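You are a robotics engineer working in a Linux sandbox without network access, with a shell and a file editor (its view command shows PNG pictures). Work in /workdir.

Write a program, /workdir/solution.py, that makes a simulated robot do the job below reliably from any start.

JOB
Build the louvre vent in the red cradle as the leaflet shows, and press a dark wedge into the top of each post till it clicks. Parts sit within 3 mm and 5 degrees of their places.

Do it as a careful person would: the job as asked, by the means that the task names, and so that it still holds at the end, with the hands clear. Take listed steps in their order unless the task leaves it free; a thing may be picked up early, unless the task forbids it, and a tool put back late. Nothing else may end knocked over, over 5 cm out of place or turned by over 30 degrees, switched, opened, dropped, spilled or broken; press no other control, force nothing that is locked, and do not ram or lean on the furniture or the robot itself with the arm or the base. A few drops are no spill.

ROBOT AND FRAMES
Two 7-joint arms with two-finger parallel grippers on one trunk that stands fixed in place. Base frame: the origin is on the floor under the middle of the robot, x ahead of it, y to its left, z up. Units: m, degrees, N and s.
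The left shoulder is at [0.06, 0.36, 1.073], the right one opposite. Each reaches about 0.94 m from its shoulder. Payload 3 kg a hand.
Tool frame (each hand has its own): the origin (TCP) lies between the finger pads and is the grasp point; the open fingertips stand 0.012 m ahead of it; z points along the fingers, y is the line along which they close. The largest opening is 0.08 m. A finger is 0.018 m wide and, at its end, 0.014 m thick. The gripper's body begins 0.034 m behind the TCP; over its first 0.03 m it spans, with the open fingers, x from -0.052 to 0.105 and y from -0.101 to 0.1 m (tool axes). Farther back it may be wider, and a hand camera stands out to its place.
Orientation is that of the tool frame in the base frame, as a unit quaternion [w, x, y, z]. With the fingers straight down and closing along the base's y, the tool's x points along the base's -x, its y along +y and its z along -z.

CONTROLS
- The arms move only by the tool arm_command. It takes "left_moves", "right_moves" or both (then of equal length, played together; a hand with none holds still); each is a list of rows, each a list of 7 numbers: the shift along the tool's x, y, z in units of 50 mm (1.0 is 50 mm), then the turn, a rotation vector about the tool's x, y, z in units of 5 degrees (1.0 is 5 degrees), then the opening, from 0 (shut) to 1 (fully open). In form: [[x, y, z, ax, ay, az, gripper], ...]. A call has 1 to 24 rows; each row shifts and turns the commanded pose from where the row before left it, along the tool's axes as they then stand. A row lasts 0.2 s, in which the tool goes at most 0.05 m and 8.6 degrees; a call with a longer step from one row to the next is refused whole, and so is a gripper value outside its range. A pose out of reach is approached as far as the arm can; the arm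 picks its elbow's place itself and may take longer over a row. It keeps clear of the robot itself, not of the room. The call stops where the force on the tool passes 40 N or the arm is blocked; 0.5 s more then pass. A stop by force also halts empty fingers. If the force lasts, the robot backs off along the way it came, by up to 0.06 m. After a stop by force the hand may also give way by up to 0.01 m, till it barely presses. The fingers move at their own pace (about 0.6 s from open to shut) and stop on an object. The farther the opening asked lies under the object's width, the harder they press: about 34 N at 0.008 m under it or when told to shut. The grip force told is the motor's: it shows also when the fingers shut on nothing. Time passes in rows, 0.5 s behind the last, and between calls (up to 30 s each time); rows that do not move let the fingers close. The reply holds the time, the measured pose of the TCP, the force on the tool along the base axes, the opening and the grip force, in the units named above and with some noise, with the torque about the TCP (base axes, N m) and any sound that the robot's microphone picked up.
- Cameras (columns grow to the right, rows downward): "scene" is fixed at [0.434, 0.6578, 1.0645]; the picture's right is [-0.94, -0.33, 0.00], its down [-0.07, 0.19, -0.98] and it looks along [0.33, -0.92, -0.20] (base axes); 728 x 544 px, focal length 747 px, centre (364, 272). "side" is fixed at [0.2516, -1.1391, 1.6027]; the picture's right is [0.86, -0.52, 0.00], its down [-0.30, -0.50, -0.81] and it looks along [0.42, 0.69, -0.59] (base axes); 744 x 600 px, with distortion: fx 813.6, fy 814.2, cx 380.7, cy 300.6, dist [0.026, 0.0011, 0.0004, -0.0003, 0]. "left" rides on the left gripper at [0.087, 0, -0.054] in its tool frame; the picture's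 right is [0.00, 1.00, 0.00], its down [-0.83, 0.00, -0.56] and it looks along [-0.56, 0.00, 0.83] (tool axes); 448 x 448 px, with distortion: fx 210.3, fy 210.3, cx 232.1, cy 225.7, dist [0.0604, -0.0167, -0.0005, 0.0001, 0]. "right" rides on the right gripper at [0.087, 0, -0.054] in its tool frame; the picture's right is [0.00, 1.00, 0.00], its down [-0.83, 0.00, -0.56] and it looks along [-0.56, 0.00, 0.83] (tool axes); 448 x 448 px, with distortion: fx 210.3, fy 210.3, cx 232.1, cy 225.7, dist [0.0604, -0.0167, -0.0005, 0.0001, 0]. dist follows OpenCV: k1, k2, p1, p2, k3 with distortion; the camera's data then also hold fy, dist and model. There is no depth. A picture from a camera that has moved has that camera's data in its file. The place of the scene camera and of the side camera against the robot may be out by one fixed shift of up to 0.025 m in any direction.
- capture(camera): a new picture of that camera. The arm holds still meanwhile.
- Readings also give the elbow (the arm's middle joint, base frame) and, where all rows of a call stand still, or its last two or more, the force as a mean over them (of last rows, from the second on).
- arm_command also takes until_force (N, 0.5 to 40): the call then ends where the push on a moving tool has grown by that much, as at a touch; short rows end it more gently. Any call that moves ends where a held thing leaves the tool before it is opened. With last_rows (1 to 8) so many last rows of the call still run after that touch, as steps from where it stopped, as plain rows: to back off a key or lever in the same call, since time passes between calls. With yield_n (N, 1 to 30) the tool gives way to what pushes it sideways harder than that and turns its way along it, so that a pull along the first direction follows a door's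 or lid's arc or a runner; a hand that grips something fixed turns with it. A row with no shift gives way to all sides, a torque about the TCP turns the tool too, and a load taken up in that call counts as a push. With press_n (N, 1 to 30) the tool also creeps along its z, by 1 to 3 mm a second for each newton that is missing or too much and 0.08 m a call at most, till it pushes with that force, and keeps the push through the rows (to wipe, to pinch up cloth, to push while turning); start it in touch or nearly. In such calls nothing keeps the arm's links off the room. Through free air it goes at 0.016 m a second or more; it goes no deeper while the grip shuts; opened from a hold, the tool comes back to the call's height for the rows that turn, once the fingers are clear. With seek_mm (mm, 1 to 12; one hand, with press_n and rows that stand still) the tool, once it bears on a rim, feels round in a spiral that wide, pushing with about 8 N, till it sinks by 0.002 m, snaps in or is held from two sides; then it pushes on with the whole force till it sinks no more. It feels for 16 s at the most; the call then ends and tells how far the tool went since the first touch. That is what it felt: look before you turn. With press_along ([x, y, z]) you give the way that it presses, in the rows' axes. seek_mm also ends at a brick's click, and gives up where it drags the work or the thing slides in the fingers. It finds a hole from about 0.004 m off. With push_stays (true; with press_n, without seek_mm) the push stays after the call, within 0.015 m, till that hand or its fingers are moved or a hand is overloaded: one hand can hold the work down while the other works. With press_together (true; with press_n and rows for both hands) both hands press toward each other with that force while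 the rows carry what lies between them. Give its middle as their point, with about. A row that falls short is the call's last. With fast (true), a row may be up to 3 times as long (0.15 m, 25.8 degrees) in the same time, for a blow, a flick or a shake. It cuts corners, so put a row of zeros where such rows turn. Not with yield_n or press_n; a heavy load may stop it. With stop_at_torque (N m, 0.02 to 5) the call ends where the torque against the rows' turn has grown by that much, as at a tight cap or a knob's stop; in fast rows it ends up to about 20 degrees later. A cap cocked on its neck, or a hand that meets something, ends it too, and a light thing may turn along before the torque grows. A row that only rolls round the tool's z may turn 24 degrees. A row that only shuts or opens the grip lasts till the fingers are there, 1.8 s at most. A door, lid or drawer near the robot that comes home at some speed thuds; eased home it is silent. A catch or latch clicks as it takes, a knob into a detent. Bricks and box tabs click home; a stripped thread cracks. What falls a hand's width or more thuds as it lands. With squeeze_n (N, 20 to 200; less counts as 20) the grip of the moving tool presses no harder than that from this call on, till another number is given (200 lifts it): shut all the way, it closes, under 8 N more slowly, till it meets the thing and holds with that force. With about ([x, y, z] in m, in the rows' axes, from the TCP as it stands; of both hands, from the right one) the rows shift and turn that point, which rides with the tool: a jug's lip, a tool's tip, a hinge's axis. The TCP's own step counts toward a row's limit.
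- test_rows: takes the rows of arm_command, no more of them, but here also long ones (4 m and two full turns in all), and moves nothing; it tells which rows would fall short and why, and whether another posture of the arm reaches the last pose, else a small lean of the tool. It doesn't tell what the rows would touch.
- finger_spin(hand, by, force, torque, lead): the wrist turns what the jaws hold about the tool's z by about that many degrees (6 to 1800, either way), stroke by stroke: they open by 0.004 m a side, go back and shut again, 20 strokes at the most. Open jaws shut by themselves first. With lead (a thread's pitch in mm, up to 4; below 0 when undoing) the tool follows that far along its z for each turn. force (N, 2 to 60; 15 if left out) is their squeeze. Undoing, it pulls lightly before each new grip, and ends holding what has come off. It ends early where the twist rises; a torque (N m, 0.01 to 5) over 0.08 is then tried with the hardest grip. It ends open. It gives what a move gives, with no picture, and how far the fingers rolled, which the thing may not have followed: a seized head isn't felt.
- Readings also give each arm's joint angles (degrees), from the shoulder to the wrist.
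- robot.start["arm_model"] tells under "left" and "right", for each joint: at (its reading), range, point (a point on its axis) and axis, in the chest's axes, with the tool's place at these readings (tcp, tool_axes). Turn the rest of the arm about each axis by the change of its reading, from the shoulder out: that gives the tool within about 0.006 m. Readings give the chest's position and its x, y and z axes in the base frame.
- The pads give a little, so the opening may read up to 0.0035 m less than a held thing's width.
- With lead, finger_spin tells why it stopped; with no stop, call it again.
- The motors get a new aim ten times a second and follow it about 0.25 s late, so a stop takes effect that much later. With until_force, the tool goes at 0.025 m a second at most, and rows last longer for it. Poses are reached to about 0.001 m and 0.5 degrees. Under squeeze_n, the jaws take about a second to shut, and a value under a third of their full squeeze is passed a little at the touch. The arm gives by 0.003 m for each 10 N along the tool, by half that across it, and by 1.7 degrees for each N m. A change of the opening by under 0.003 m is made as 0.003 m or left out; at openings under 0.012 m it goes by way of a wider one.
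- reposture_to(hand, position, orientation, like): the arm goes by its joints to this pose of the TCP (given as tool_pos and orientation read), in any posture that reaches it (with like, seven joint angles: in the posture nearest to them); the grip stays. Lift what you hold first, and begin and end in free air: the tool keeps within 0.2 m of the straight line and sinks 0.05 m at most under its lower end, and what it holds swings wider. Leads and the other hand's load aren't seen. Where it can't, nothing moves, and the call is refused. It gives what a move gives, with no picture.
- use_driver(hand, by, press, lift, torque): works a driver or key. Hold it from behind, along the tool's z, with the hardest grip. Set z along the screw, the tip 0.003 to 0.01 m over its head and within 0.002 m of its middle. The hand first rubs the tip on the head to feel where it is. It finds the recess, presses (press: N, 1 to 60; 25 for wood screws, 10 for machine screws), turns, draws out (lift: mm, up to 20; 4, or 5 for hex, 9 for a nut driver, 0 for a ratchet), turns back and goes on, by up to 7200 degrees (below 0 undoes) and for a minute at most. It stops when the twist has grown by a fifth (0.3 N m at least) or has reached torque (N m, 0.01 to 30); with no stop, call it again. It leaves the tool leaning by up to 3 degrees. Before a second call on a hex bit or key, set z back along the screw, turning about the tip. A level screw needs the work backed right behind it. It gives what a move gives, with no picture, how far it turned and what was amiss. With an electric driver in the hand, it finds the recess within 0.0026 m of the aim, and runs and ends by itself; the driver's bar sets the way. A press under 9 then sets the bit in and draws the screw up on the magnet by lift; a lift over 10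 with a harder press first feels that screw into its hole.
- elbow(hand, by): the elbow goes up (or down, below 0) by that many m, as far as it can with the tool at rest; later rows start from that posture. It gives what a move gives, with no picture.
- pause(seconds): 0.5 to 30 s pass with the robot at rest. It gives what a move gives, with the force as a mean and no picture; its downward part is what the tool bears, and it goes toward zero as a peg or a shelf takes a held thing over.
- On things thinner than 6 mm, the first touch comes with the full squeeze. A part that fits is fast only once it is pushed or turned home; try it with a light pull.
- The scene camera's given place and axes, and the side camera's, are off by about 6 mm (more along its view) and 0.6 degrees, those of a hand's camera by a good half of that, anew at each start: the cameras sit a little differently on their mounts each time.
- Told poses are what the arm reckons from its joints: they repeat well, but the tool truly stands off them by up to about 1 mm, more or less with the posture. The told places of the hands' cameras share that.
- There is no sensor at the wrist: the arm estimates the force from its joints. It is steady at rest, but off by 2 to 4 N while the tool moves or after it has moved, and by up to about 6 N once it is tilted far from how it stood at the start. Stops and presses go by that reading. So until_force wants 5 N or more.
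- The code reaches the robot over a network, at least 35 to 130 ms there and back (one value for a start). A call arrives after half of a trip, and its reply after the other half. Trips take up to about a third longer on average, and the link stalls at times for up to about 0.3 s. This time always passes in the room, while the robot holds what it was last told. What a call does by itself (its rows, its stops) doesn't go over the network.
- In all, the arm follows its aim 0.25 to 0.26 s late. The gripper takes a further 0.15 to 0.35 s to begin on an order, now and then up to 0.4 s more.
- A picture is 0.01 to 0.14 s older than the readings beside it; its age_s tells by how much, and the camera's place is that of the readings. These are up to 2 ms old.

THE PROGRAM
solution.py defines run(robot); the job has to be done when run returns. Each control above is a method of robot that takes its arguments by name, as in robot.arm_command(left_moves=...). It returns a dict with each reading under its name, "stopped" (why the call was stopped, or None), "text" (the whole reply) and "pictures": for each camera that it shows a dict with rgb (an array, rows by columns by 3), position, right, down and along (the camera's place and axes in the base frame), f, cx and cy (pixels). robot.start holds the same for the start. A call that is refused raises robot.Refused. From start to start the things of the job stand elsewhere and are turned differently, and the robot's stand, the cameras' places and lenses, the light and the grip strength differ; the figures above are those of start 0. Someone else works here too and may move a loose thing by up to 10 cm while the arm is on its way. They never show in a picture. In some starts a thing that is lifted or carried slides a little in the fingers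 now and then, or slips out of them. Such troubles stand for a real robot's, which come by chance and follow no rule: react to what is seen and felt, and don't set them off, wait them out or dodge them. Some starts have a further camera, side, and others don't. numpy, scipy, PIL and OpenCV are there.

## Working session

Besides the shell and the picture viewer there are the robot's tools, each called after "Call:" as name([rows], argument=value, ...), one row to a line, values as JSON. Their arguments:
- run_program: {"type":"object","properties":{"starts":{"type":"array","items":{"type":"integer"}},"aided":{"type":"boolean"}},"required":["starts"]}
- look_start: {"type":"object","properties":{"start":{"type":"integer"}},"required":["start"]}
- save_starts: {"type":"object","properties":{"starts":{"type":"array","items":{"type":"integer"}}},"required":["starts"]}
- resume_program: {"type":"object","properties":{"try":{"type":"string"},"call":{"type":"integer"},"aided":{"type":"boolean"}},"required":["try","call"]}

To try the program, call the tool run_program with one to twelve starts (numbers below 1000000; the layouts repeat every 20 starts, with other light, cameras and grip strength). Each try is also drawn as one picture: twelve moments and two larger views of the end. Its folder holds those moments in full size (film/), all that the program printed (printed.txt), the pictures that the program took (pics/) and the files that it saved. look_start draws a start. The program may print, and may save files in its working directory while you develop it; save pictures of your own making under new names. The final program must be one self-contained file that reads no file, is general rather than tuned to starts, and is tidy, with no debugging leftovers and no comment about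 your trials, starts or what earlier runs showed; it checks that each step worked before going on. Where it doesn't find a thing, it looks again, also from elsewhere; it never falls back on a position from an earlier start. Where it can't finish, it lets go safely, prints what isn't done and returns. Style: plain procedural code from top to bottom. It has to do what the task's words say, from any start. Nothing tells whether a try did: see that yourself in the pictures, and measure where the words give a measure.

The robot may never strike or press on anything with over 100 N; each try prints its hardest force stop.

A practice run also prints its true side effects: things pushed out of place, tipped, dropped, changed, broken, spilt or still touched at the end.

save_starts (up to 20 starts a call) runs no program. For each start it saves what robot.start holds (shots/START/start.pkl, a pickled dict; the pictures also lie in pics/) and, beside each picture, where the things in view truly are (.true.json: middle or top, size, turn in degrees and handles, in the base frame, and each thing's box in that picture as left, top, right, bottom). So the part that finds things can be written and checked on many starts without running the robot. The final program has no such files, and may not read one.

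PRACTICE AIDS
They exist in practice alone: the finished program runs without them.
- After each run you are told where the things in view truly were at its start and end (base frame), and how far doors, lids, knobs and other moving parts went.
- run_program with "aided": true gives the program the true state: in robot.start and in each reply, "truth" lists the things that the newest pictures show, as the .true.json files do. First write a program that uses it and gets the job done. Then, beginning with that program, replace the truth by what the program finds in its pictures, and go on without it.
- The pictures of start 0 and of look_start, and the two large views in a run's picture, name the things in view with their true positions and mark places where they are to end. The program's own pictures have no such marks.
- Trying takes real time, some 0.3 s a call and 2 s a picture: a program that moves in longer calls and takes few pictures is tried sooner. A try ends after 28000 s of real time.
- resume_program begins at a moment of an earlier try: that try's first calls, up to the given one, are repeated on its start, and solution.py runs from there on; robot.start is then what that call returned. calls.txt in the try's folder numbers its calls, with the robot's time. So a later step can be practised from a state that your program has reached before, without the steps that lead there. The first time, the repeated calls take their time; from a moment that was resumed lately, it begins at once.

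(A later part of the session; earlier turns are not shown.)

```bash
cd /workdir && cat src/2_vision.py
```

```text
# ---------------------------------------------------------------- fitting shapes to pictures

DIRECTIONS = 12
GAMMA = 2.2
dice = np.random.default_rng(0)


def develop(picture, hand):
    """Undistort a picture and map, for each edge direction, the distance to the nearest such edge."""
    lens = np.array([[picture['f'], 0, picture['cx'] - 0.5],
                     [0, picture.get('fy', picture['f']), picture['cy'] - 0.5], [0, 0, 1]])
    size = picture['rgb'].shape[1::-1]
    maps = cv2.initUndistortRectifyMap(lens, np.array(picture.get('dist', [0.0] * 5)), None, lens, size, cv2.CV_32FC1)
    rgb = cv2.remap(picture['rgb'].astype(np.float32), *maps, cv2.INTER_CUBIC, borderMode=cv2.BORDER_REPLICATE)
    valid = (maps[0] > 3) & (maps[0] < size[0] - 4) & (maps[1] > 3) & (maps[1] < size[1] - 4)
    rgb = np.maximum(rgb, 0)
    tone = 130 * np.log(cv2.GaussianBlur(rgb, (0, 0), 0.7) + 40)
    dx, dy = cv2.Sobel(tone, cv2.CV_32F, 1, 0), cv2.Sobel(tone, cv2.CV_32F, 0, 1)
    strength = np.sqrt((dx * dx + dy * dy).mean(2))
    angle = 0.5 * np.arctan2(2 * (dx * dy).sum(2), (dx * dx - dy * dy).sum(2))
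    faint = max(12.0, 2.4 * float(np.median(strength)))
    ridges = cv2.Canny(np.int16(strength * np.cos(angle)), np.int16(strength * np.sin(angle)),
                       0.8 * faint, 1.2 * faint, L2gradient=True) > 0
    distance = np.full((DIRECTIONS, size[1], size[0]), 99, np.float32)
    for k in range(DIRECTIONS):
        alike = ridges & valid & (np.cos(2 * angle - 2 * np.pi * k / DIRECTIONS) > 0.8)
        distance[k][valid] = cv2.distanceTransform(np.uint8(~alike), cv2.DIST_L2, 3)[valid]
    level = np.log(cv2.GaussianBlur(rgb, (0, 0), 1.0) + 4)
    tint = np.dstack([level[..., 0] - level[..., 1], level[..., 2] - level[..., 1], level.mean(2)])
    camera = frame(picture['position'])
    camera[:3, :3] = Rotation.from_matrix(np.c_[picture['right'], picture['down'], picture['along']]).as_matrix()
    camera = camera @ hands[hand]['mount']
    hands[hand]['eye'] = inv(pose_of(hand)) @ camera
    return {'hand': hand, 'camera': camera, 'lens': lens, 'valid': valid, 'faint': faint, 'distance': distance,
            'light': cv2.GaussianBlur(rgb ** GAMMA, (0, 0), 0.6), 'tint': tint - hands[hand]['green'],
            'screens': np.concatenate([hand_blocks(h)[:8 if h == hand else None] for h in hands])}


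def pixels(view, points, poses=np.eye(4)):
    """Columns and rows of points, for one or many poses of them."""
    matrix = view['lens'] @ (inv(view['camera']) @ poses)[..., :3, :]
    spot = matrix @ np.c_[points, np.ones(len(points))].T
    return spot[..., :2, :] / np.maximum(spot[..., 2:, :], 0.002)


def cells(view, spot):
    rows, columns = view['valid'].shape
    return (np.clip(spot[..., 1, :] + 0.5, 0, rows - 1).astype(int),
            np.clip(spot[..., 0, :] + 0.5, 0, columns - 1).astype(int))


def in_sight(view, points, screens):
    seen = view['valid'][cells(view, pixels(view, points))]
    seen[seen] = ~hidden(view['camera'][:3, 3], points[seen], screens)
    return seen


def model_of(names):
    """The shapes of these things as one, in the base frame, with all that can hide it."""
    parts = [(pose_of(name), SHAPES[kind(name)]) for name in names]
    return {'marks': np.concatenate([moved(pose, s['marks']) for pose, s in parts]),
            'runs': np.concatenate([s['runs'] @ pose[:3, :3].T for pose, s in parts]),
            'spots': np.concatenate([moved(pose, s['spots']) for pose, s in parts]),
            'tints': np.concatenate([s['tints'] for _, s in parts]),
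            'blocks': blocks_of(names), 'others': blocks_of(name for name in where if name not in names)}


def screens_for(view, model, shift):
    return np.concatenate([shift @ model['blocks'], model['others'], view['screens']])


def outline(view, model, shift):
    """The visible marks of the shifted model, their normals in the picture and their lengths in pixels."""
    marks, runs = moved(shift, model['marks']), model['runs'] @ shift[:3, :3].T
    seen = in_sight(view, marks, screens_for(view, model, shift))
    along = (pixels(view, marks[seen] + runs[seen]) - pixels(view, marks[seen])).T
    return marks[seen], unit(along[:, ::-1] * (1, -1)), np.minimum(norm(along, axis=1), 4)


def direction_of(normals):
    return np.round(np.arctan2(normals[..., 1], normals[..., 0]) * DIRECTIONS / np.pi).astype(int) % DIRECTIONS


def likeness(tint, colour):
    """From 0 to 1, how much tints look like the colour (or colours) with this number."""
    middle, spread = np.array(list(COLOURS.values()))[colour].swapaxes(0, -2)
    return np.exp(-0.5 * (((tint - middle) / spread) ** 2).sum(-1) / 2)


def edge_support(view, model, shift):
    """The share of the model's visible edges that the picture bears out, and their length in pixels."""
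    marks, normals, lengths = outline(view, model, shift)
    off = view['distance'][(direction_of(normals), *cells(view, pixels(view, marks)))]
    return lengths @ (off < 1.2) / (lengths.sum() + 10), lengths.sum()


def colour_support(view, model, shift):
    spots = moved(shift, model['spots'])
    seen = in_sight(view, spots, screens_for(view, model, shift))
    alike = likeness(view['tint'][cells(view, pixels(view, spots[seen]))], model['tints'][seen])
    return (alike > 0.3).sum() / (len(alike) + 1)


def shifts(pivot, spread, steps):
    """Motions about the pivot; a step of 1 is the spread along or about that axis of the pivot."""
    amounts = steps * spread
    return pivot @ frame(amounts[..., :3], amounts[..., 3:]) @ inv(pivot)


def slopes(view, marks, normals, pivot, spread):
    """How far each mark moves across its edge, in pixels, for a step of 1 in each of the six ways."""
    change = pixels(view, marks, shifts(pivot, spread, np.eye(6) * 0.01)) - pixels(view, marks)
    return (change * normals.T).sum(1).T * 100


def search(view, model, pivot, spread):
    """Coarse to fine random search, along many lines at once, for the steps that fit the edges best."""
    steps = dice.normal(size=(3000, 1, 6)) * dice.uniform(0.5, 1.3, (3000, 1, 1))
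    best, reach = np.zeros(6), None
    while reach is None or reach > 0.7:
        shift = shifts(pivot, spread, best)
        marks, normals, lengths = outline(view, model, shift)
        if lengths.sum() < 10:
            break
        some = np.searchsorted(np.cumsum(lengths), (np.arange(160) + 0.5) * lengths.sum() / 160)
        marks, normals = moved(inv(shift), marks[some]), normals[some]
        slope = slopes(view, marks, normals, pivot, spread)
        stiffness = slope.T @ slope / len(slope)
        if reach is None:
            reach = 1.2
            while np.linalg.det(np.eye(6) + stiffness / reach ** 2) > 60 ** 2:
                reach *= 1.2
        steps[-1, 0] = 0
        spots = pixels(view, marks, shifts(pivot, spread, steps.reshape(-1, 6)))
        off = view['distance'][(direction_of(normals), *cells(view, spots))]
        score = (1 / (1 + (off / reach) ** 2)).mean(1).reshape(len(steps), -1) - 0.003 * (steps ** 2).sum(2)
        lines = np.argsort(-score.max(1))[:min(128, max(8, len(steps) // 2))]
        good = steps[lines, score.argmax(1)[lines]]
        best, reach = good[0], reach * 0.65
        jitter = dice.normal(size=(len(good), 1600 // len(good), 6))
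        jitter[:, -1] = 0
        steps = good[:, None] + jitter @ np.linalg.cholesky(inv(4 * np.eye(6) + stiffness / reach ** 2)).T
    return best


def polish(view, model, pivot, spread, steps):
    """Robust least squares on the edges found within a few pixels, to a fraction of a pixel."""
    for reach in (3.0, 2.0, 1.5):
        marks, normals, lengths = outline(view, model, shifts(pivot, spread, steps))
        if lengths.sum() < 10:
            break
        across = np.arange(-reach - 1, reach + 1.1, 0.5)
        line = pixels(view, marks).T[:, None] + across[:, None] * normals[:, None]
        profile = np.mean([cv2.remap(view['light'], np.float32(line + k * normals[:, None, ::-1] * (1, -1)), None,
                                     cv2.INTER_CUBIC, borderMode=cv2.BORDER_REPLICATE) for k in (-1, 0, 1)], 0)
        grey = (np.maximum(profile, 1) ** (1 / GAMMA)).mean(1, keepdims=True)
        rise = norm((profile[:, 2:] - profile[:, :-2]) / grey ** (GAMMA - 1) / (grey + 40), axis=2) * 273 / view['faint']
        before, peak, after = rise[:, :-2], rise[:, 1:-1], rise[:, 2:]
        merit = np.sqrt(peak) * (peak >= before) * (peak > after) * np.exp(-0.5 * (across[2:-2] / reach) ** 2)
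        i = np.arange(len(marks)), merit.argmax(1)
        off = across[2:-2][i[1]] + 0.25 * (before - after)[i] / np.minimum((before - 2 * peak + after)[i], -1e-6)
        trust = lengths / (4 + lengths.sum() / 100) * np.clip(peak[i] / 2 - 0.3, 0, 1) * (merit[i] > 0)
        slope, change = slopes(view, marks, normals, pivot, spread), np.zeros(6)
        for _ in range(6):
            weight = trust / (1 + ((slope @ change - off) / (0.45 * reach)) ** 2) ** 2
            change = np.linalg.solve(slope.T * weight @ slope + np.eye(6), slope.T * weight @ off - steps)
        steps = steps + change
    return steps


def fit(view, model, pivot, spread):
    """The motion that lays the model on the picture."""
    spread = np.array(spread, float)
    return shifts(pivot, spread, polish(view, model, pivot, spread, search(view, model, pivot, spread)))


def calibrate(view):
    """Correct the camera's place on the hand by the open fingers, and learn how it shows the bench's green."""
    hand, tool, nothing = view['hand'], pose_of(view['hand']), np.zeros((0, 4, 4))
    marks, runs = marks_of(np.concatenate([PAD_EDGES, PAD_EDGES * (1, -1, 1)]))
    pads = {'marks': moved(tool, marks), 'runs': runs @ tool[:3, :3].T, 'blocks': nothing, 'others': nothing}
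    bare = dict(view, screens=nothing)
    fits = [fit(bare, pads, view['camera'], (0.003, 0.003, 0.005, 0.2, 0.2, 0.3)) for _ in range(3)]
    share, shift = max(((edge_support(bare, pads, shift)[0], shift) for shift in fits), key=lambda pair: pair[0])
    if share < 0.7:
        return False
    tints = view['tint'][view['valid']]
    redness = np.maximum(tints[:, 0], tints[:, 1] - 0.1)
    green = np.median(tints[redness < np.percentile(redness, 20)], axis=0)
    hands[hand]['mount'] = hands[hand]['mount'] @ inv(view['camera']) @ inv(shift) @ view['camera']
    hands[hand]['green'] = hands[hand]['green'] + green
    view['camera'], view['tint'] = inv(shift) @ view['camera'], view['tint'] - green
    return True


def guesses(view, name, rest, centre, radius, angle):
    """A few likely poses of a thing that rests on the bench in this way, from its colours and upper edges."""
    where[name] = None, frame(turn=rest)
    where[name] = None, at(z=bench['top'] - heights(blocks_of([name]))[0].min()) @ pose_of(name)
    model, sky, eye = model_of(family(name)), np.array([0, 0, 50.0]), view['camera'][:3, 3]

    def uppermost(points, count):
        return dice.choice(np.nonzero(~hidden(sky, points, model['blocks']) & hidden(
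            sky, points - (0, 0, 0.002), model['blocks'] @ np.diag([1.05, 1.05, 1.05, 1])))[0], count)

    some, few = uppermost(model['spots'], 50), uppermost(model['marks'], 70)
    spots, tints, marks, runs = model['spots'][some], model['tints'][some], model['marks'][few], model['runs'][few]
    alike = np.array([likeness(view['tint'], colour) * view['valid'] for colour in range(len(COLOURS))])
    colour = (np.bincount(tints, minlength=len(COLOURS)) ** 2 / (alike.sum((1, 2)) + 1000)).argmax()
    seeds = dice.choice(alike[0].size, 40000, p=unit(alike[colour].ravel() + 1e-9) ** 2)
    rows, columns = np.unravel_index(seeds, alike[0].shape)
    rays = np.c_[columns, rows, np.ones(len(seeds))] @ (view['camera'][:3, :3] @ inv(view['lens'])).T
    anchors = spots[dice.choice(np.nonzero(tints == colour)[0], len(seeds))]
    points = eye + rays * (anchors[:, 2:] - eye[2]) / np.minimum(rays[:, 2:], -1e-3)
    poses = frame(points, dice.uniform(-angle, angle, (len(seeds), 1)) * (0, 0, 1)) @ frame(-anchors)
    keep = (points[:, 0] > 0.45) & (points[:, 0] < 1.25) & (norm((poses @ pose_of(name) - centre)[:, :2, 3], axis=1) < radius)
    keep = np.nonzero(keep)[0][:12000]
    poses = poses[keep[~hidden(eye, points[keep], np.concatenate([model['others'], view['screens']]))]]
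    if not len(poses):
        return []
    size = norm(marks[:, :2], axis=1).max()
    for reach in (4.0, 2.5, 1.5):
        spot = pixels(view, marks, poses)
        along = pixels(view, marks + runs, poses) - spot
        normals = np.stack([along[:, 1], -along[:, 0]], -1)
        off = view['distance'][(direction_of(normals), *cells(view, spot))]
        match = np.log(0.1 + alike[(tints, *cells(view, pixels(view, spots, poses)))]).mean(1)
        score = (1 / (1 + (off / reach) ** 2)).mean(1) * np.exp(match)
        good, order = [], np.argsort(-score)
        while len(order) and len(good) < reach ** 2 * 4:
            good.append(poses[order[0]])
            order = order[norm(poses[order, :2] @ (size, 0, 0, 1) - good[-1][:2] @ (size, 0, 0, 1), axis=1)
                          + norm(poses[order, :2, 3] - good[-1][:2, 3], axis=1) > 0.3 * size]
        nudge = dice.normal(size=(60, 3)) * reach * 0.0012
        nudge[0] = 0
        poses = (np.array(good)[:, None] @ frame(nudge * (1, 1, 0), nudge * (0, 0, 60 / size))).reshape(-1, 4, 4)
    return [pose @ pose_of(name) for pose in good]


def shown(name):
    """The things whose edges tell where this one is: what stands on the bench is known by its load too."""
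    return family(name) if where[name][0] is None else [name]


def merit(view, name):
    """How well the picture bears out a thing: near 1 is sure, under 0.5 is doubtful."""
    model = model_of(shown(name))
    share, length = edge_support(view, model, np.eye(4))
    return share * min(1, 0.4 + colour_support(view, model, np.eye(4))) * length / (length + 10)


def sight(view, name):
    """The share of a thing that lies in the picture and is not hidden by other things."""
    model = model_of(shown(name))
    return in_sight(view, model['marks'], np.concatenate([model['others'], view['screens']])).mean()


def line_of_sight(view, name):
    middle = middle_of(name)[:3, 3]
    return aimed(middle, middle - view['camera'][:3, 3])


def settle(view, name, pivot, spread):
    """Fit a thing to the picture, but not into the bench; tell the merit of the fit."""
    put(name, where[name][0], fit(view, model_of(shown(name)), pivot, spread) @ pose_of(name))
    sunk = bench['top'] - 0.001 - heights(blocks_of([name]))[0].min()
    if sunk > 0.001 and where[name][0] is None and name not in FIXTURES:
        ray = line_of_sight(view, name)[:3, 2]
        where[name] = None, frame(ray * sunk / min(ray[2], -0.3)) @ pose_of(name)
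    return merit(view, name)


def best_fit(view, name, pivot, spreads):
    """Fit with each of the spreads; a wider one has to fit clearly better to be believed."""
    start, best = where[name], (-1, None)
    for spread in spreads:
        where[name] = start
        if best[0] < 0.95:
            worth = settle(view, name, pivot, spread)
            if worth > best[0] + 0.05:
                best = worth, where[name]
    where[name] = best[1]
    return best[0]


def discover(view, name, near=None):
    """The best fit of a loose thing, anywhere or near (a pose, a radius, an angle): its merit and its pose."""
    start, best = where[name], (0, pose_of(name))
    others = blocks_of(other for other in where if other not in family(name))
    for rest in [turn_of(near[0])] if near else RESTS.get(kind(name), [(0, 0, 0)]):
        for pose in guesses(view, name, rest, *near or (at(x=0.8), 0.9, 180)):
            where[name] = None, pose
            if name in FIXTURES:
                worth = best_fit(view, name, middle_of(name), [(r, r, bench['doubt'], 0.3, 0.3, 400 * r) for r in (0.005, 0.015)])
            else:
                worth = best_fit(view, name, line_of_sight(view, name), [(0.004, 0.004, 0.012, 5, 5, 4), (0.005, 0.005, 0.03, 15, 15, 6)])
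            if worth > best[0] and clearance(blocks_of([name])[None], others)[0] > -0.008:
                best = worth, pose_of(name)
    where[name] = start
    return best
```

```bash
cd /workdir && cat src/3_plan.py
```

```text
# ---------------------------------------------------------------- choosing grips and routes

DOWN = np.diag([-1.0, 1, -1, 1])
FULL_STRETCH = 0.712  # from the shoulder to the wrist
SYMMETRY = np.array([at(), at(yaw=180)])
BENCH_SPOTS = [at(x, y) for x in (0.64, 0.70, 0.76, 0.82) for y in (0, 0.05, -0.05, 0.1, -0.1)]


def grips(yaw, width, points, leans, cost, back=0.0):
    """Grips as (tool pose in the part's frame, width, cost). A lean below 0 lowers the hand's camera."""
    return [(at(*point) @ at(yaw=yaw + flip) @ DOWN @ frame(turn=(0, lean, 0)) @ at(z=-back), width,
             cost + (point[0] / 0.04) ** 2 + (abs(lean) < 60) * (lean / (20 if lean > 0 else 28)) ** 2)
            for point in points for flip in (0, 180) for lean in leans]


LEANS = (-44, -36, -28, -20, -12, 0, 12, 20, 28, 36)
ALONG_RAIL = (-0.06, -0.04, -0.02, 0, 0.02, 0.04, 0.06)

# Grips from above, with which a part can be seated.
GRIPS = {
    'bottom rail': grips(0, 0.044, [(x, 0, 0.026) for x in ALONG_RAIL], (-8, 0), 0)
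    + grips(0, 0.044, [(x, 0, 0.029) for x in ALONG_RAIL], (15, 30, 40), 0),
    'top rail': grips(0, 0.044, [(x, 0, 0.018) for x in ALONG_RAIL], (-8, 0), 0)
    + grips(0, 0.044, [(x, 0, 0.021) for x in ALONG_RAIL], (0, 15, 30, 40), 0.5),
    'slat': grips(90, 0.04, [(0, 0, 0.104)], LEANS, 0) + grips(0, 0.006, [(0, 0, 0.105)], LEANS, 0.5),
    'post': grips(0, 0.044, [(0, 0, 0.094)], LEANS, 0) + grips(0, 0.022, [(0, 0, 0.115)], LEANS, 0.5)
    + grips(90, 0.014, [(0, 0, 0.115)], LEANS, 0.7),
    'wedge': grips(0, 0.02, [(0, 0, 0.032)], LEANS, 0) + grips(90, 0.0066, [(0, 0, 0.032)], LEANS, 0.3),
}

# Grips on the side of a part that lies flat; it is then held upright for the other hand to take.
SIDE_GRIPS = {
    'slat': grips(90, 0.04, [(0, 0, 0.04)], (-90,), 0, 0.01) + grips(90, 0.04, [(0, 0, 0.04)], (90,), 2, 0.01),
    'post': grips(0, 0.044, [(0, 0, 0.05)], (-105, -90, -75), 0, 0.008) + grips(0, 0.044, [(0, 0, 0.04)], (90,), 2, 0.008)
    + grips(90, 0.026, [(0, 0, 0.05)], (-105, -90, -75), 0, 0.013) + grips(90, 0.026, [(0, 0, 0.04)], (90,), 2, 0.013),
    'wedge': grips(0, 0.02, [(0, 0, 0.011)], (-90,), 0, 0.0105),
}


def posture(hand, tools):
    """With the elbow up: the arm's stretch, the bend of its wrist and the roll of its last joint."""
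    z = tools[..., :3, 2]
    line = tools[..., :3, 3] - 0.207 * z - hands[hand]['shoulder']
    forearm = line
    for _ in range(3):
        offset = unit(forearm - z * dot(forearm, z))
        stretch = norm(line - 0.088 * offset, axis=-1, keepdims=True)
        ahead = unit(line - 0.088 * offset)
        droop = np.arccos(np.clip((stretch ** 2 + 0.0476) / (0.7856 * stretch), -1, 1)) + 0.211
        forearm = ahead * np.cos(droop) - unit((0, 0, 1) - ahead * ahead[..., 2:]) * np.sin(droop)
    roll = np.degrees(np.arctan2(dot(offset, tools[..., :3, 1]), -dot(offset, tools[..., :3, 0])))
    roll = ((-roll if hand == 'left' else roll) + 225) % 360 - 225
    return stretch[..., 0], np.degrees(np.arccos(np.clip(dot(forearm, z), -1, 1)))[..., 0], roll[..., 0]


def strain(hand, tools):
    """The cost of holding the tool in these poses; infinite where the arm can't."""
    stretch, bend, roll = posture(hand, tools)
    cost = (np.maximum(stretch - 0.69, 0) / 0.02) ** 2 + (np.maximum(35 - bend, 0) / 15) ** 2 + 0.3 * (roll / 180) ** 2
    cost += (np.maximum(abs(roll + 45) - 135, 0) / 12) ** 2
    able = (stretch < FULL_STRETCH) & (stretch > 0.3) & (bend > 12) & (bend < 150) & (abs(roll + 45) < 157)
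    return np.where(able, cost, np.inf)


def fixed_things(but=()):
    return [name for name in where if root_of(name) not in hands and name not in but]


def sky(but=()):
    """The height above which a hand and its load pass over everything except the leaflet."""
    return heights(blocks_of(fixed_things([*but, 'leaflet'])))[1].max(initial=bench['top'] + 0.13) + 0.018


def obstacles(but=()):
    return np.concatenate([blocks_of(fixed_things(but)), [block(1.2, 2.4, 0, bench['top'], x=1.1)]])


def rate(hand, name, part, choices, around):
    """For a part in this pose: the cost of each grip, and how wide the fingers can open there."""
    tools = part @ np.array([grip[0] for grip in choices])
    rise = max(0, sky([name]) - heights(part @ SHAPES[kind(name)]['blocks'])[0].min())
    cost = np.maximum(strain(hand, tools), strain(hand, at(z=rise) @ tools)) + [grip[2] for grip in choices]
    cost[tools[:, 2, 2] > -0.6] = np.inf
    for pose in [pose for failed, pose in setbacks if failed == hand]:
        cost += 8 * ((norm((tools - pose)[:, :3, 3], axis=1) < 0.015) & (norm(turn_of(inv(pose) @ tools), axis=1) < 10))
    openings = np.zeros(len(tools))
    able = np.nonzero(np.isfinite(cost))[0]
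    if len(able):
        spares = np.array([0.011, 0.006, 0.003])
        wide = np.array([choices[i][1] for i in able])[:, None] + 2 * spares
        fingers = np.array([tools[i] @ FINGERS[round(opening * 1000)] for i, row in zip(able, wide) for opening in row])
        tight = crowding(clearance(fingers, around), 0.002).reshape(-1, 3) + 0.002 / spares
        cost[able] += tight.min(1) + crowding(clearance(tools[able, None] @ HAND_BLOCKS, around) - 0.002, 0.005)
        openings[able] = wide[np.arange(len(able)), tight.argmin(1)]
    return cost, openings


def crowding(gap, scale):
    return np.where(gap > 0.0003, scale / np.maximum(gap, 0.0003), np.inf)


def seat_pose(seat, name):
    """A seat is a holder and the number of its hole, or 'bench' and the number of a spot to stand on."""
    holder, number = seat
    if holder == 'bench':
        return at(z=bench['top']) @ BENCH_SPOTS[number]
    return pose_of(holder) @ SEATS[kind(holder), kind(name)][0][number]


def occupant(seat, name):
    """The part of this one's kind that sits in the seat, if any."""
    for other in family(seat[0]):
        if kind(other) == kind(name) and norm(pose_of(other)[:2, 3] - seat_pose(seat, name)[:2, 3]) < 0.012:
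            return other


def free_seats(name):
    holders = [holder for holder in where if (kind(holder), kind(name)) in SEATS and root_of(holder) in ('rack', 'cradle')]
    seats = [(holder, i) for holder in holders for i in range(len(SEATS[kind(holder), kind(name)][0]))]
    return [seat for seat in seats if occupant(seat, name) is None]


def free_spots(name):
    spots = [('bench', i) for i in range(len(BENCH_SPOTS))]
    bodies = np.array([seat_pose(spot, name) for spot in spots])[:, None] @ SHAPES[kind(name)]['blocks']
    return [spot for spot, gap in zip(spots, clearance(bodies, blocks_of(fixed_things([name])))) if gap > 0.025][:3]


def self_clear(name, choices):
    """Those grips in which the part stays clear of the hand's body."""
    bodies = np.array([grip[0] for grip in choices])[:, None] @ HAND_BLOCKS
    return [grip for grip, gap in zip(choices, clearance(bodies, SHAPES[kind(name)]['blocks'])) if gap > 0.003]


def ways(name, goal):
    """The seats open to a part, the cost from each on to the goal, and that of the way through each by hand and grip."""
    choices, around = self_clear(name, GRIPS[kind(name)]), obstacles([name])
    seats = [goal] + [seat for seat in free_seats(name) if seat != goal] + free_spots(name)
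    costs = np.array([[np.min([rate(hand, name, seat_pose(seat, name) @ twin, choices, around)[0] for twin in SYMMETRY], 0)
                       for hand in hands] for seat in seats])
    hop = (costs[:, None] + costs[None]).min((2, 3)) + [[17 if seat[0] == 'bench' else 5] for seat in seats]
    togo = np.r_[0, np.full(len(seats) - 1, np.inf)]
    for _ in range(3):
        togo = np.minimum(togo, (hop + togo).min(1))
    return seats, togo, costs + togo[:, None, None]


def best_grip(name, goal):
    """The cost of a part's cheapest way to its goal seat, and the hand, grip and opening that it begins with."""
    choices, around, giver = self_clear(name, GRIPS[kind(name)]), obstacles([name]), where[name][0]
    if giver in hands:
        around = np.concatenate([around, hand_blocks(giver)])
    onward, options = ways(name, goal)[2], []
    for h, hand in enumerate(hands):
        if hand != giver:
            cost, openings = rate(hand, name, pose_of(name), choices, around)
            options += zip(cost + onward[:, h].min(0), itertools.repeat(hand), choices, openings)
        if kind(name) in SIDE_GRIPS and giver is None:
            cost, openings = rate(hand, name, pose_of(name), SIDE_GRIPS[kind(name)], around)
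            options += zip(cost + 8 + onward[:, 1 - h].min(), itertools.repeat(hand), SIDE_GRIPS[kind(name)], openings)
    return min(options, key=lambda option: option[0])


def best_seat(name, goal):
    """For a part as it is held: the cost of its cheapest way, and the seat, twin pose and opening that it leads through."""
    hand, held = where[name]
    seats, togo, _ = ways(name, goal)
    options = []
    for (seat, onward), twin in itertools.product(zip(seats, togo), SYMMETRY):
        cost, opening = rate(hand, name, seat_pose(seat, name) @ twin, [(inv(held), hands[hand]['width'], 0)], obstacles())
        options.append((cost[0] + onward, seat, twin, opening[0]))
    return min(options, key=lambda option: option[0])
```

```bash
cd /workdir && cat src/4_move.py src/5_track.py
```

```text
# ---------------------------------------------------------------- moving and looking

def note(reply):
    """Take over the readings of a reply."""
    for hand, state in hands.items():
        w, x, y, z = reply[hand + '_orientation']
        pose = frame(reply[hand + '_tool_pos'])
        pose[:3, :3] = Rotation.from_quat([x, y, z, w]).as_matrix()
        where[hand] = None, pose
        state['opening'], state['force'] = reply[hand + '_opening'], np.array(reply[hand + '_wrist_force'])
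    if reply.get('heard'):
        sounds.append(str(reply['heard']))
    for hand, state in hands.items():
        for name in load_of(hand):
            if state['opening'] < state['width'] / 2:
                lose(name)
                raise Trouble(f'the {kind(name)} has slipped out of the fingers')
    return reply


def lose(name):
    """Note that a thing is not where it was thought to be; it is likely to lie below there."""
    lost.add(name)
    if where[name][0] is not None:
        where[name] = None, at(*middle_of(name)[:2, 3], bench['top'])


def other_than(hand):
    return 'left' if hand == 'right' else 'right'


def load_of(hand):
    return family(hand)[1:]


def follow(robot, hand, poses, pace=0.049, **options):
    """Move the tool through the poses; the reply of the last call."""
    rows, last = [], pose_of(hand)
    for pose in poses:
        shift, turn = (inv(last) @ pose)[:3, 3], turn_of(inv(last) @ pose)
        count = int(max(norm(shift) / pace, norm(turn) / 8.5)) + 1
        for i in range(count):
            step = shift @ frame(turn=turn * i / count)[:3, :3]
            rows.append(np.r_[step / count / 0.05, turn / count / 5, hands[hand]['aperture'] / 0.08].tolist())
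        last = pose
    for first in range(0, len(rows), 24):
        reply = note(robot.arm_command(**{hand + '_moves': rows[first:first + 24]}, **options))
        if reply['stopped']:
            break
    return reply


def miss(pose, goal):
    """The distance and the angle between two poses."""
    return norm(pose[:3, 3] - goal[:3, 3]), norm(turn_of(inv(pose) @ goal))


def move(robot, hand, poses, **options):
    """Move through free air to the last of the poses, and check the arrival."""
    for _ in range(2):
        stopped = follow(robot, hand, poses, **options)['stopped']
        if stopped:
            setbacks.append((hand, poses[-1]))
            lost.update({'cradle', 'rack'} & set(where))
            raise Trouble(f'the {hand} hand was stopped: {stopped}')
        distance, angle = miss(pose_of(hand), poses[-1])
        if distance < 0.005 and angle < 2:
            return
        poses = poses[-1:]
    setbacks.append((hand, poses[-1]))
    raise Trouble(f'the {hand} arm fell short')


def creep(robot, hand, poses, force=7):
    """Move slowly through the poses until something is touched."""
    return follow(robot, hand, poses, pace=0.004, until_force=force)


def set_fingers(robot, hand, aperture):
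    hands[hand]['aperture'] = min(aperture, 0.08)
    return note(robot.arm_command(**{hand + '_moves': [[0, 0, 0, 0, 0, 0, hands[hand]['aperture'] / 0.08]]}))


def bulk_of(hand):
    """The blocks of a hand and its load, in the tool frame."""
    return inv(pose_of(hand)) @ np.concatenate([hand_blocks(hand), blocks_of(load_of(hand))])


def raised(hand, pose, height):
    """The pose lifted until the hand and its load are above the height."""
    return at(z=max(0, height - heights(pose @ bulk_of(hand))[0].min())) @ pose


def swing_and_yaw(pose):
    swing = aimed((0, 0, 0), -pose[:3, 2])
    level = inv(swing) @ pose @ DOWN
    return turn_of(swing), np.degrees(np.arctan2(level[1, 0], level[0, 0]))


def travel(robot, hand, goal, height=0.0):
    """Go up, over everything and down to the goal, turning the way that the last joint allows."""
    start, height = pose_of(hand), max(height, sky())
    (swing, yaw), (last_swing, last_yaw) = swing_and_yaw(start), swing_and_yaw(goal)
    first, last = raised(hand, start, height), raised(hand, goal, height)
    ways = []
    for turn in (last_yaw - yaw + 180) % 360 - 180 + np.array([0, 360, -360]):
        count = int(max(miss(first, last)[0] / 0.046, np.hypot(turn, norm(last_swing - swing)) / 8)) + 2
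        share = np.linspace(0, 1, count)[:, None]
        way = frame(first[:3, 3] + share * (last - first)[:3, 3], swing + share * (last_swing - swing))
        way = way @ frame(turn=(yaw + share * turn) * (0, 0, 1)) @ DOWN
        ways.append((abs(np.diff(posture(hand, way)[2])).max() > 120, count, way))
    way = [raised(hand, pose, height) for pose in min(ways, key=lambda option: option[:2])[2]]
    leaflet, bulk = blocks_of(name for name in where if name == 'leaflet'), bulk_of(hand)
    for pose in way[1:-1]:
        while posture(hand, pose)[0] > FULL_STRETCH or clearance(pose @ bulk[None], leaflet)[0] < 0.02:
            pose[:2, 3] += 0.005 * unit(hands[hand]['shoulder'][:2] - pose[:2, 3])
    ends = [pose for pose, end in ((way[0], start),) if miss(pose, end)[0] > 0.002]
    move(robot, hand, ends + way[1:] + [goal] * int(miss(way[-1], goal)[0] > 0.002))


def park(robot, hand):
    """Take a hand out of the other's way."""
    rest = at(0.47, hands[hand]['shoulder'][1] * 1.25, 1.08) @ DOWN
    if miss(pose_of(hand), rest)[0] > 0.03:
        travel(robot, hand, rest)


def back_off(robot):
    """Lift both hands clear of everything and bring the elbows up."""
    for hand in hands:
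        clear = raised(hand, pose_of(hand), sky())
        if miss(pose_of(hand), clear)[0] > 0.002:
            follow(robot, hand, [clear], pace=0.02)
        note(robot.elbow(hand=hand, by=0.2))


def look(robot, hand):
    return develop(robot.capture(camera=hand)['pictures'][hand], hand)


# ---------------------------------------------------------------- keeping track of things

PLAIN, SURE, DOUBTFUL, ABSENT = 0.75, 0.62, 0.45, 0.3  # merits of a fit
LOOKOUTS = [('right', at(0.66, -0.30, 1.12)), ('left', at(0.66, 0.20, 1.12)), ('right', at(0.70, -0.05, 1.06)),
            ('left', at(0.68, 0.42, 1.06)), ('right', at(0.70, -0.50, 1.06)), ('left', at(0.66, 0.05, 1.06, -70)),
            ('right', at(0.66, -0.15, 1.06, 70)), ('left', at(0.56, 0.15, 1.04)), ('right', at(0.56, -0.25, 1.04))]


def track(view, name, anywhere=False):
    """Update a thing that rests on the bench, with all it holds; it may have been shifted. Tell the merit."""
    start = where[name]
    if name in FIXTURES:
        where[name] = None, at(*start[1][:2, 3], bench['top'], turn_of(start[1])[2])
        spreads = [(0.003, 0.003, 0.001, 0.3, 0.3, 1), (0.012, 0.012, 0.001, 0.3, 0.3, 5)]
    else:
        spreads = [(0.003, 0.003, 0.003, 2, 2, 2), (0.01, 0.01, 0.008, 6, 6, 6)]
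    worth = best_fit(view, name, middle_of(name), spreads)
    if worth < SURE or anywhere:
        found, pose = discover(view, name, (start[1], 0.16, 60))
        if found > worth + 0.05:
            worth, where[name] = found, (None, pose)
    if worth < DOUBTFUL:
        where[name] = start
    elif name in FIXTURES:
        bench['top'] += 0.3 * (pose_of(name)[2, 3] - bench['top'])
    return worth


def track_seated(view, name):
    """Update a part that sits in a holder, where it has a little play and may lean."""
    holder, pose = where[name]
    poses = [seat @ twin for seat in SEATS[kind(holder), kind(name)][0] for twin in SYMMETRY]
    where[name] = holder, min(poses, key=lambda seat: norm(seat - pose))
    if 'rail' not in name:
        return best_fit(view, name, pose_of(name), [(0.0003, 0.0003, 0.001, 0.7, 0.7, 0.7), (0.001, 0.001, 0.005, 3, 3, 2)])
    if len(family(name)) > 1:
        return settle(view, name, pose_of(name), (0.0006, 0.0005, 0.0005, 0.3, 0.2, 0.2))
    return best_fit(view, name, pose_of(name), [(0.0006, 0.0005, 0.0005, 0.3, 0.2, 0.2), (0.002, 0.002, 0.004, 3, 2, 1)])


def track_held(view, name):
    """Update a part in the fingers, where it can slide along the pads and turn on them."""
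    spreads = [(0.001, 0.0004, 0.001, 0.3, 0.6, 0.5), (0.004, 0.0006, 0.004, 0.5, 4, 1), (0.008, 0.0006, 0.008, 0.5, 12, 1)]
    return best_fit(view, name, pose_of(where[name][0]), spreads)


def which_end_up(view, name):
    """Tell the top of a loose part from its foot: a post's tenon is longer and split there, a wedge is thicker."""
    marks = SHAPES[kind(name)]['marks']
    middle = {'post': 0.057, 'wedge': 0.016, 'slat': 0.055}[kind(name)]
    ends, options = abs(marks[:, 2] - middle) > 0.85 * middle, []
    for pose in (pose_of(name), pose_of(name) @ at(z=2 * middle) @ frame(turn=(0, 180, 0))):
        put(name, where[name][0], pose)
        if kind(name) == 'slat':
            options.append((pose[2, 2] + 0.2 * (not options), where[name]))
            continue
        settle(view, name, middle_of(name), (0.001, 0.001, 0.001, 1, 2, 1))
        model = model_of([name])
        share = edge_support(view, dict(model, marks=model['marks'][ends], runs=model['runs'][ends]), np.eye(4))[0]
        options.append((share + 0.05 * (not options), where[name]))
    where[name] = max(options, key=lambda option: option[0])[1]


def observe(robot, hand, name=None, anywhere=False):
    """Look from where the hand is; update the hand's load, and the named thing with its holders."""
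    view = look(robot, hand)
    for part in load_of(hand):
        if track_held(view, part) < ABSENT:
            follow(robot, hand, [pose_of(hand)])
    chain = [name] if name in where else []
    while chain and where[chain[0]][0] not in (None, *hands):
        chain.insert(0, where[chain[0]][0])
    for thing in chain:
        if where[thing][0] in hands:
            best_fit(view, thing, middle_of(thing), [(0.003, 0.003, 0.003, 1, 1, 1), (0.008, 0.008, 0.008, 5, 5, 5)])
            continue
        if where[thing][0] is None:
            gone = sight(view, thing) > 0.1 and track(view, thing, anywhere) < DOUBTFUL
        else:
            gone = track_seated(view, thing) < ABSENT and len(family(thing)) == 1 and sight(view, thing) > 0.3
        if gone:
            lose(thing)
            raise Trouble(f'the {kind(thing)} is not where it was')
    return view


def view_from(robot, hand, pose):
    park(robot, other_than(hand))
    if not load_of(hand):
        hands[hand]['aperture'] = 0.08
    travel(robot, hand, pose @ DOWN)
    view = observe(robot, hand)
    for name in ('cradle', 'rack'):
        if name in where and name not in lost and sight(view, name) > 0.5:
            track(view, name)
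    return view


def overlook(point, side=0):
    """A hand and a pose from which it looks down on a point, or slantwise from one side."""
    y = np.clip(point[1] + 0.13 * side, -0.6, 0.6)
    return 'left' if y > 0 else 'right', at(np.clip(point[0] - 0.04, 0.5, 0.74), y, sky() + 0.08, -25 * side)


def locate(view, name, near):
    """How well the picture shows the thing where it fits best, loose or in a seat; and that place."""
    start = where[name]
    worth, pose = discover(view, name, near)
    where[name] = None, pose
    options = [(worth * min(1, 0.4 + sight(view, name)), where[name])]
    for seat in free_seats(name):
        put(name, seat[0], seat_pose(seat, name))
        if merit(view, name) > ABSENT / 2 and kind(name) in RESTS:
            options.append((track_seated(view, name) + 0.15, where[name]))
    where[name] = start
    return max(options, key=lambda option: option[0])


def find(robot, name, views=(), near=None):
    """Look for a thing in these views, then from place after place; look closer at a doubtful find."""
    lookouts = [] if views else [overlook(pose_of(name)[:2, 3], side) for side in (0, 1, -1)]
    lookouts += LOOKOUTS[len(views):]
    while views or lookouts:
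        views = views or [view_from(robot, *lookouts.pop(0))]
        worth, place = max((locate(view, name, near) for view in views), key=lambda option: option[0])
        start, views = where[name], ()
        if DOUBTFUL < worth < PLAIN:
            where[name] = place
            worth, place = locate(view_from(robot, *overlook(middle_of(name)[:2, 3])), name, near)
        where[name] = place if worth > SURE else start
        if worth > SURE:
            lost.discard(name)
            return
    raise Trouble(f'the {kind(name)} is not to be found')


def survey(robot):
    """Calibrate both cameras and find the things of the job."""
    views = []
    for hand, pose in LOOKOUTS[:2]:
        for nudge in (at(), at(x=-0.06, z=-0.05), at(x=-0.1, z=-0.1), at(x=0.04, z=-0.1)):
            travel(robot, hand, nudge @ pose @ DOWN)
            view = look(robot, hand)
            if calibrate(view):
                views.append(view)
                break
        else:
            raise Trouble(f"the {hand} hand's camera does not show its fingers")
    where['leaflet'] = None, at(x=1, yaw=-90)
    worth, pose = max((discover(view, 'leaflet', (pose_of('leaflet'), 1, 45)) for view in views), key=lambda option: option[0])
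    where['leaflet'] = None, pose
    if worth < DOUBTFUL:
        del where['leaflet']
    for name in ('cradle', 'rack', 'top rail', 'bottom rail'):
        where[name] = None, np.eye(4)
        lost.add(name)
        for part in ('slat', 'wedge') * (name == 'rack'):
            where.update({f'{part} {i + 1}': ('rack', seat) for i, seat in enumerate(SEATS['rack', part][0])})
        find(robot, name, views)
    bench.update(top=(pose_of('cradle')[2, 3] + pose_of('rack')[2, 3]) / 2, doubt=0.001)
    view = view_from(robot, *overlook(pose_of('rack')[:2, 3]))
    where.update({f'post {i + 1}': ('rack', seat) for i, seat in enumerate(SEATS['rack', 'post'][0])})
    for name in family('rack')[1:]:
        if sight(view, name) > 0.3 and track_seated(view, name) < ABSENT:
            lose(name)
    for name in sorted(lost):
        find(robot, name, [view, *views])
```

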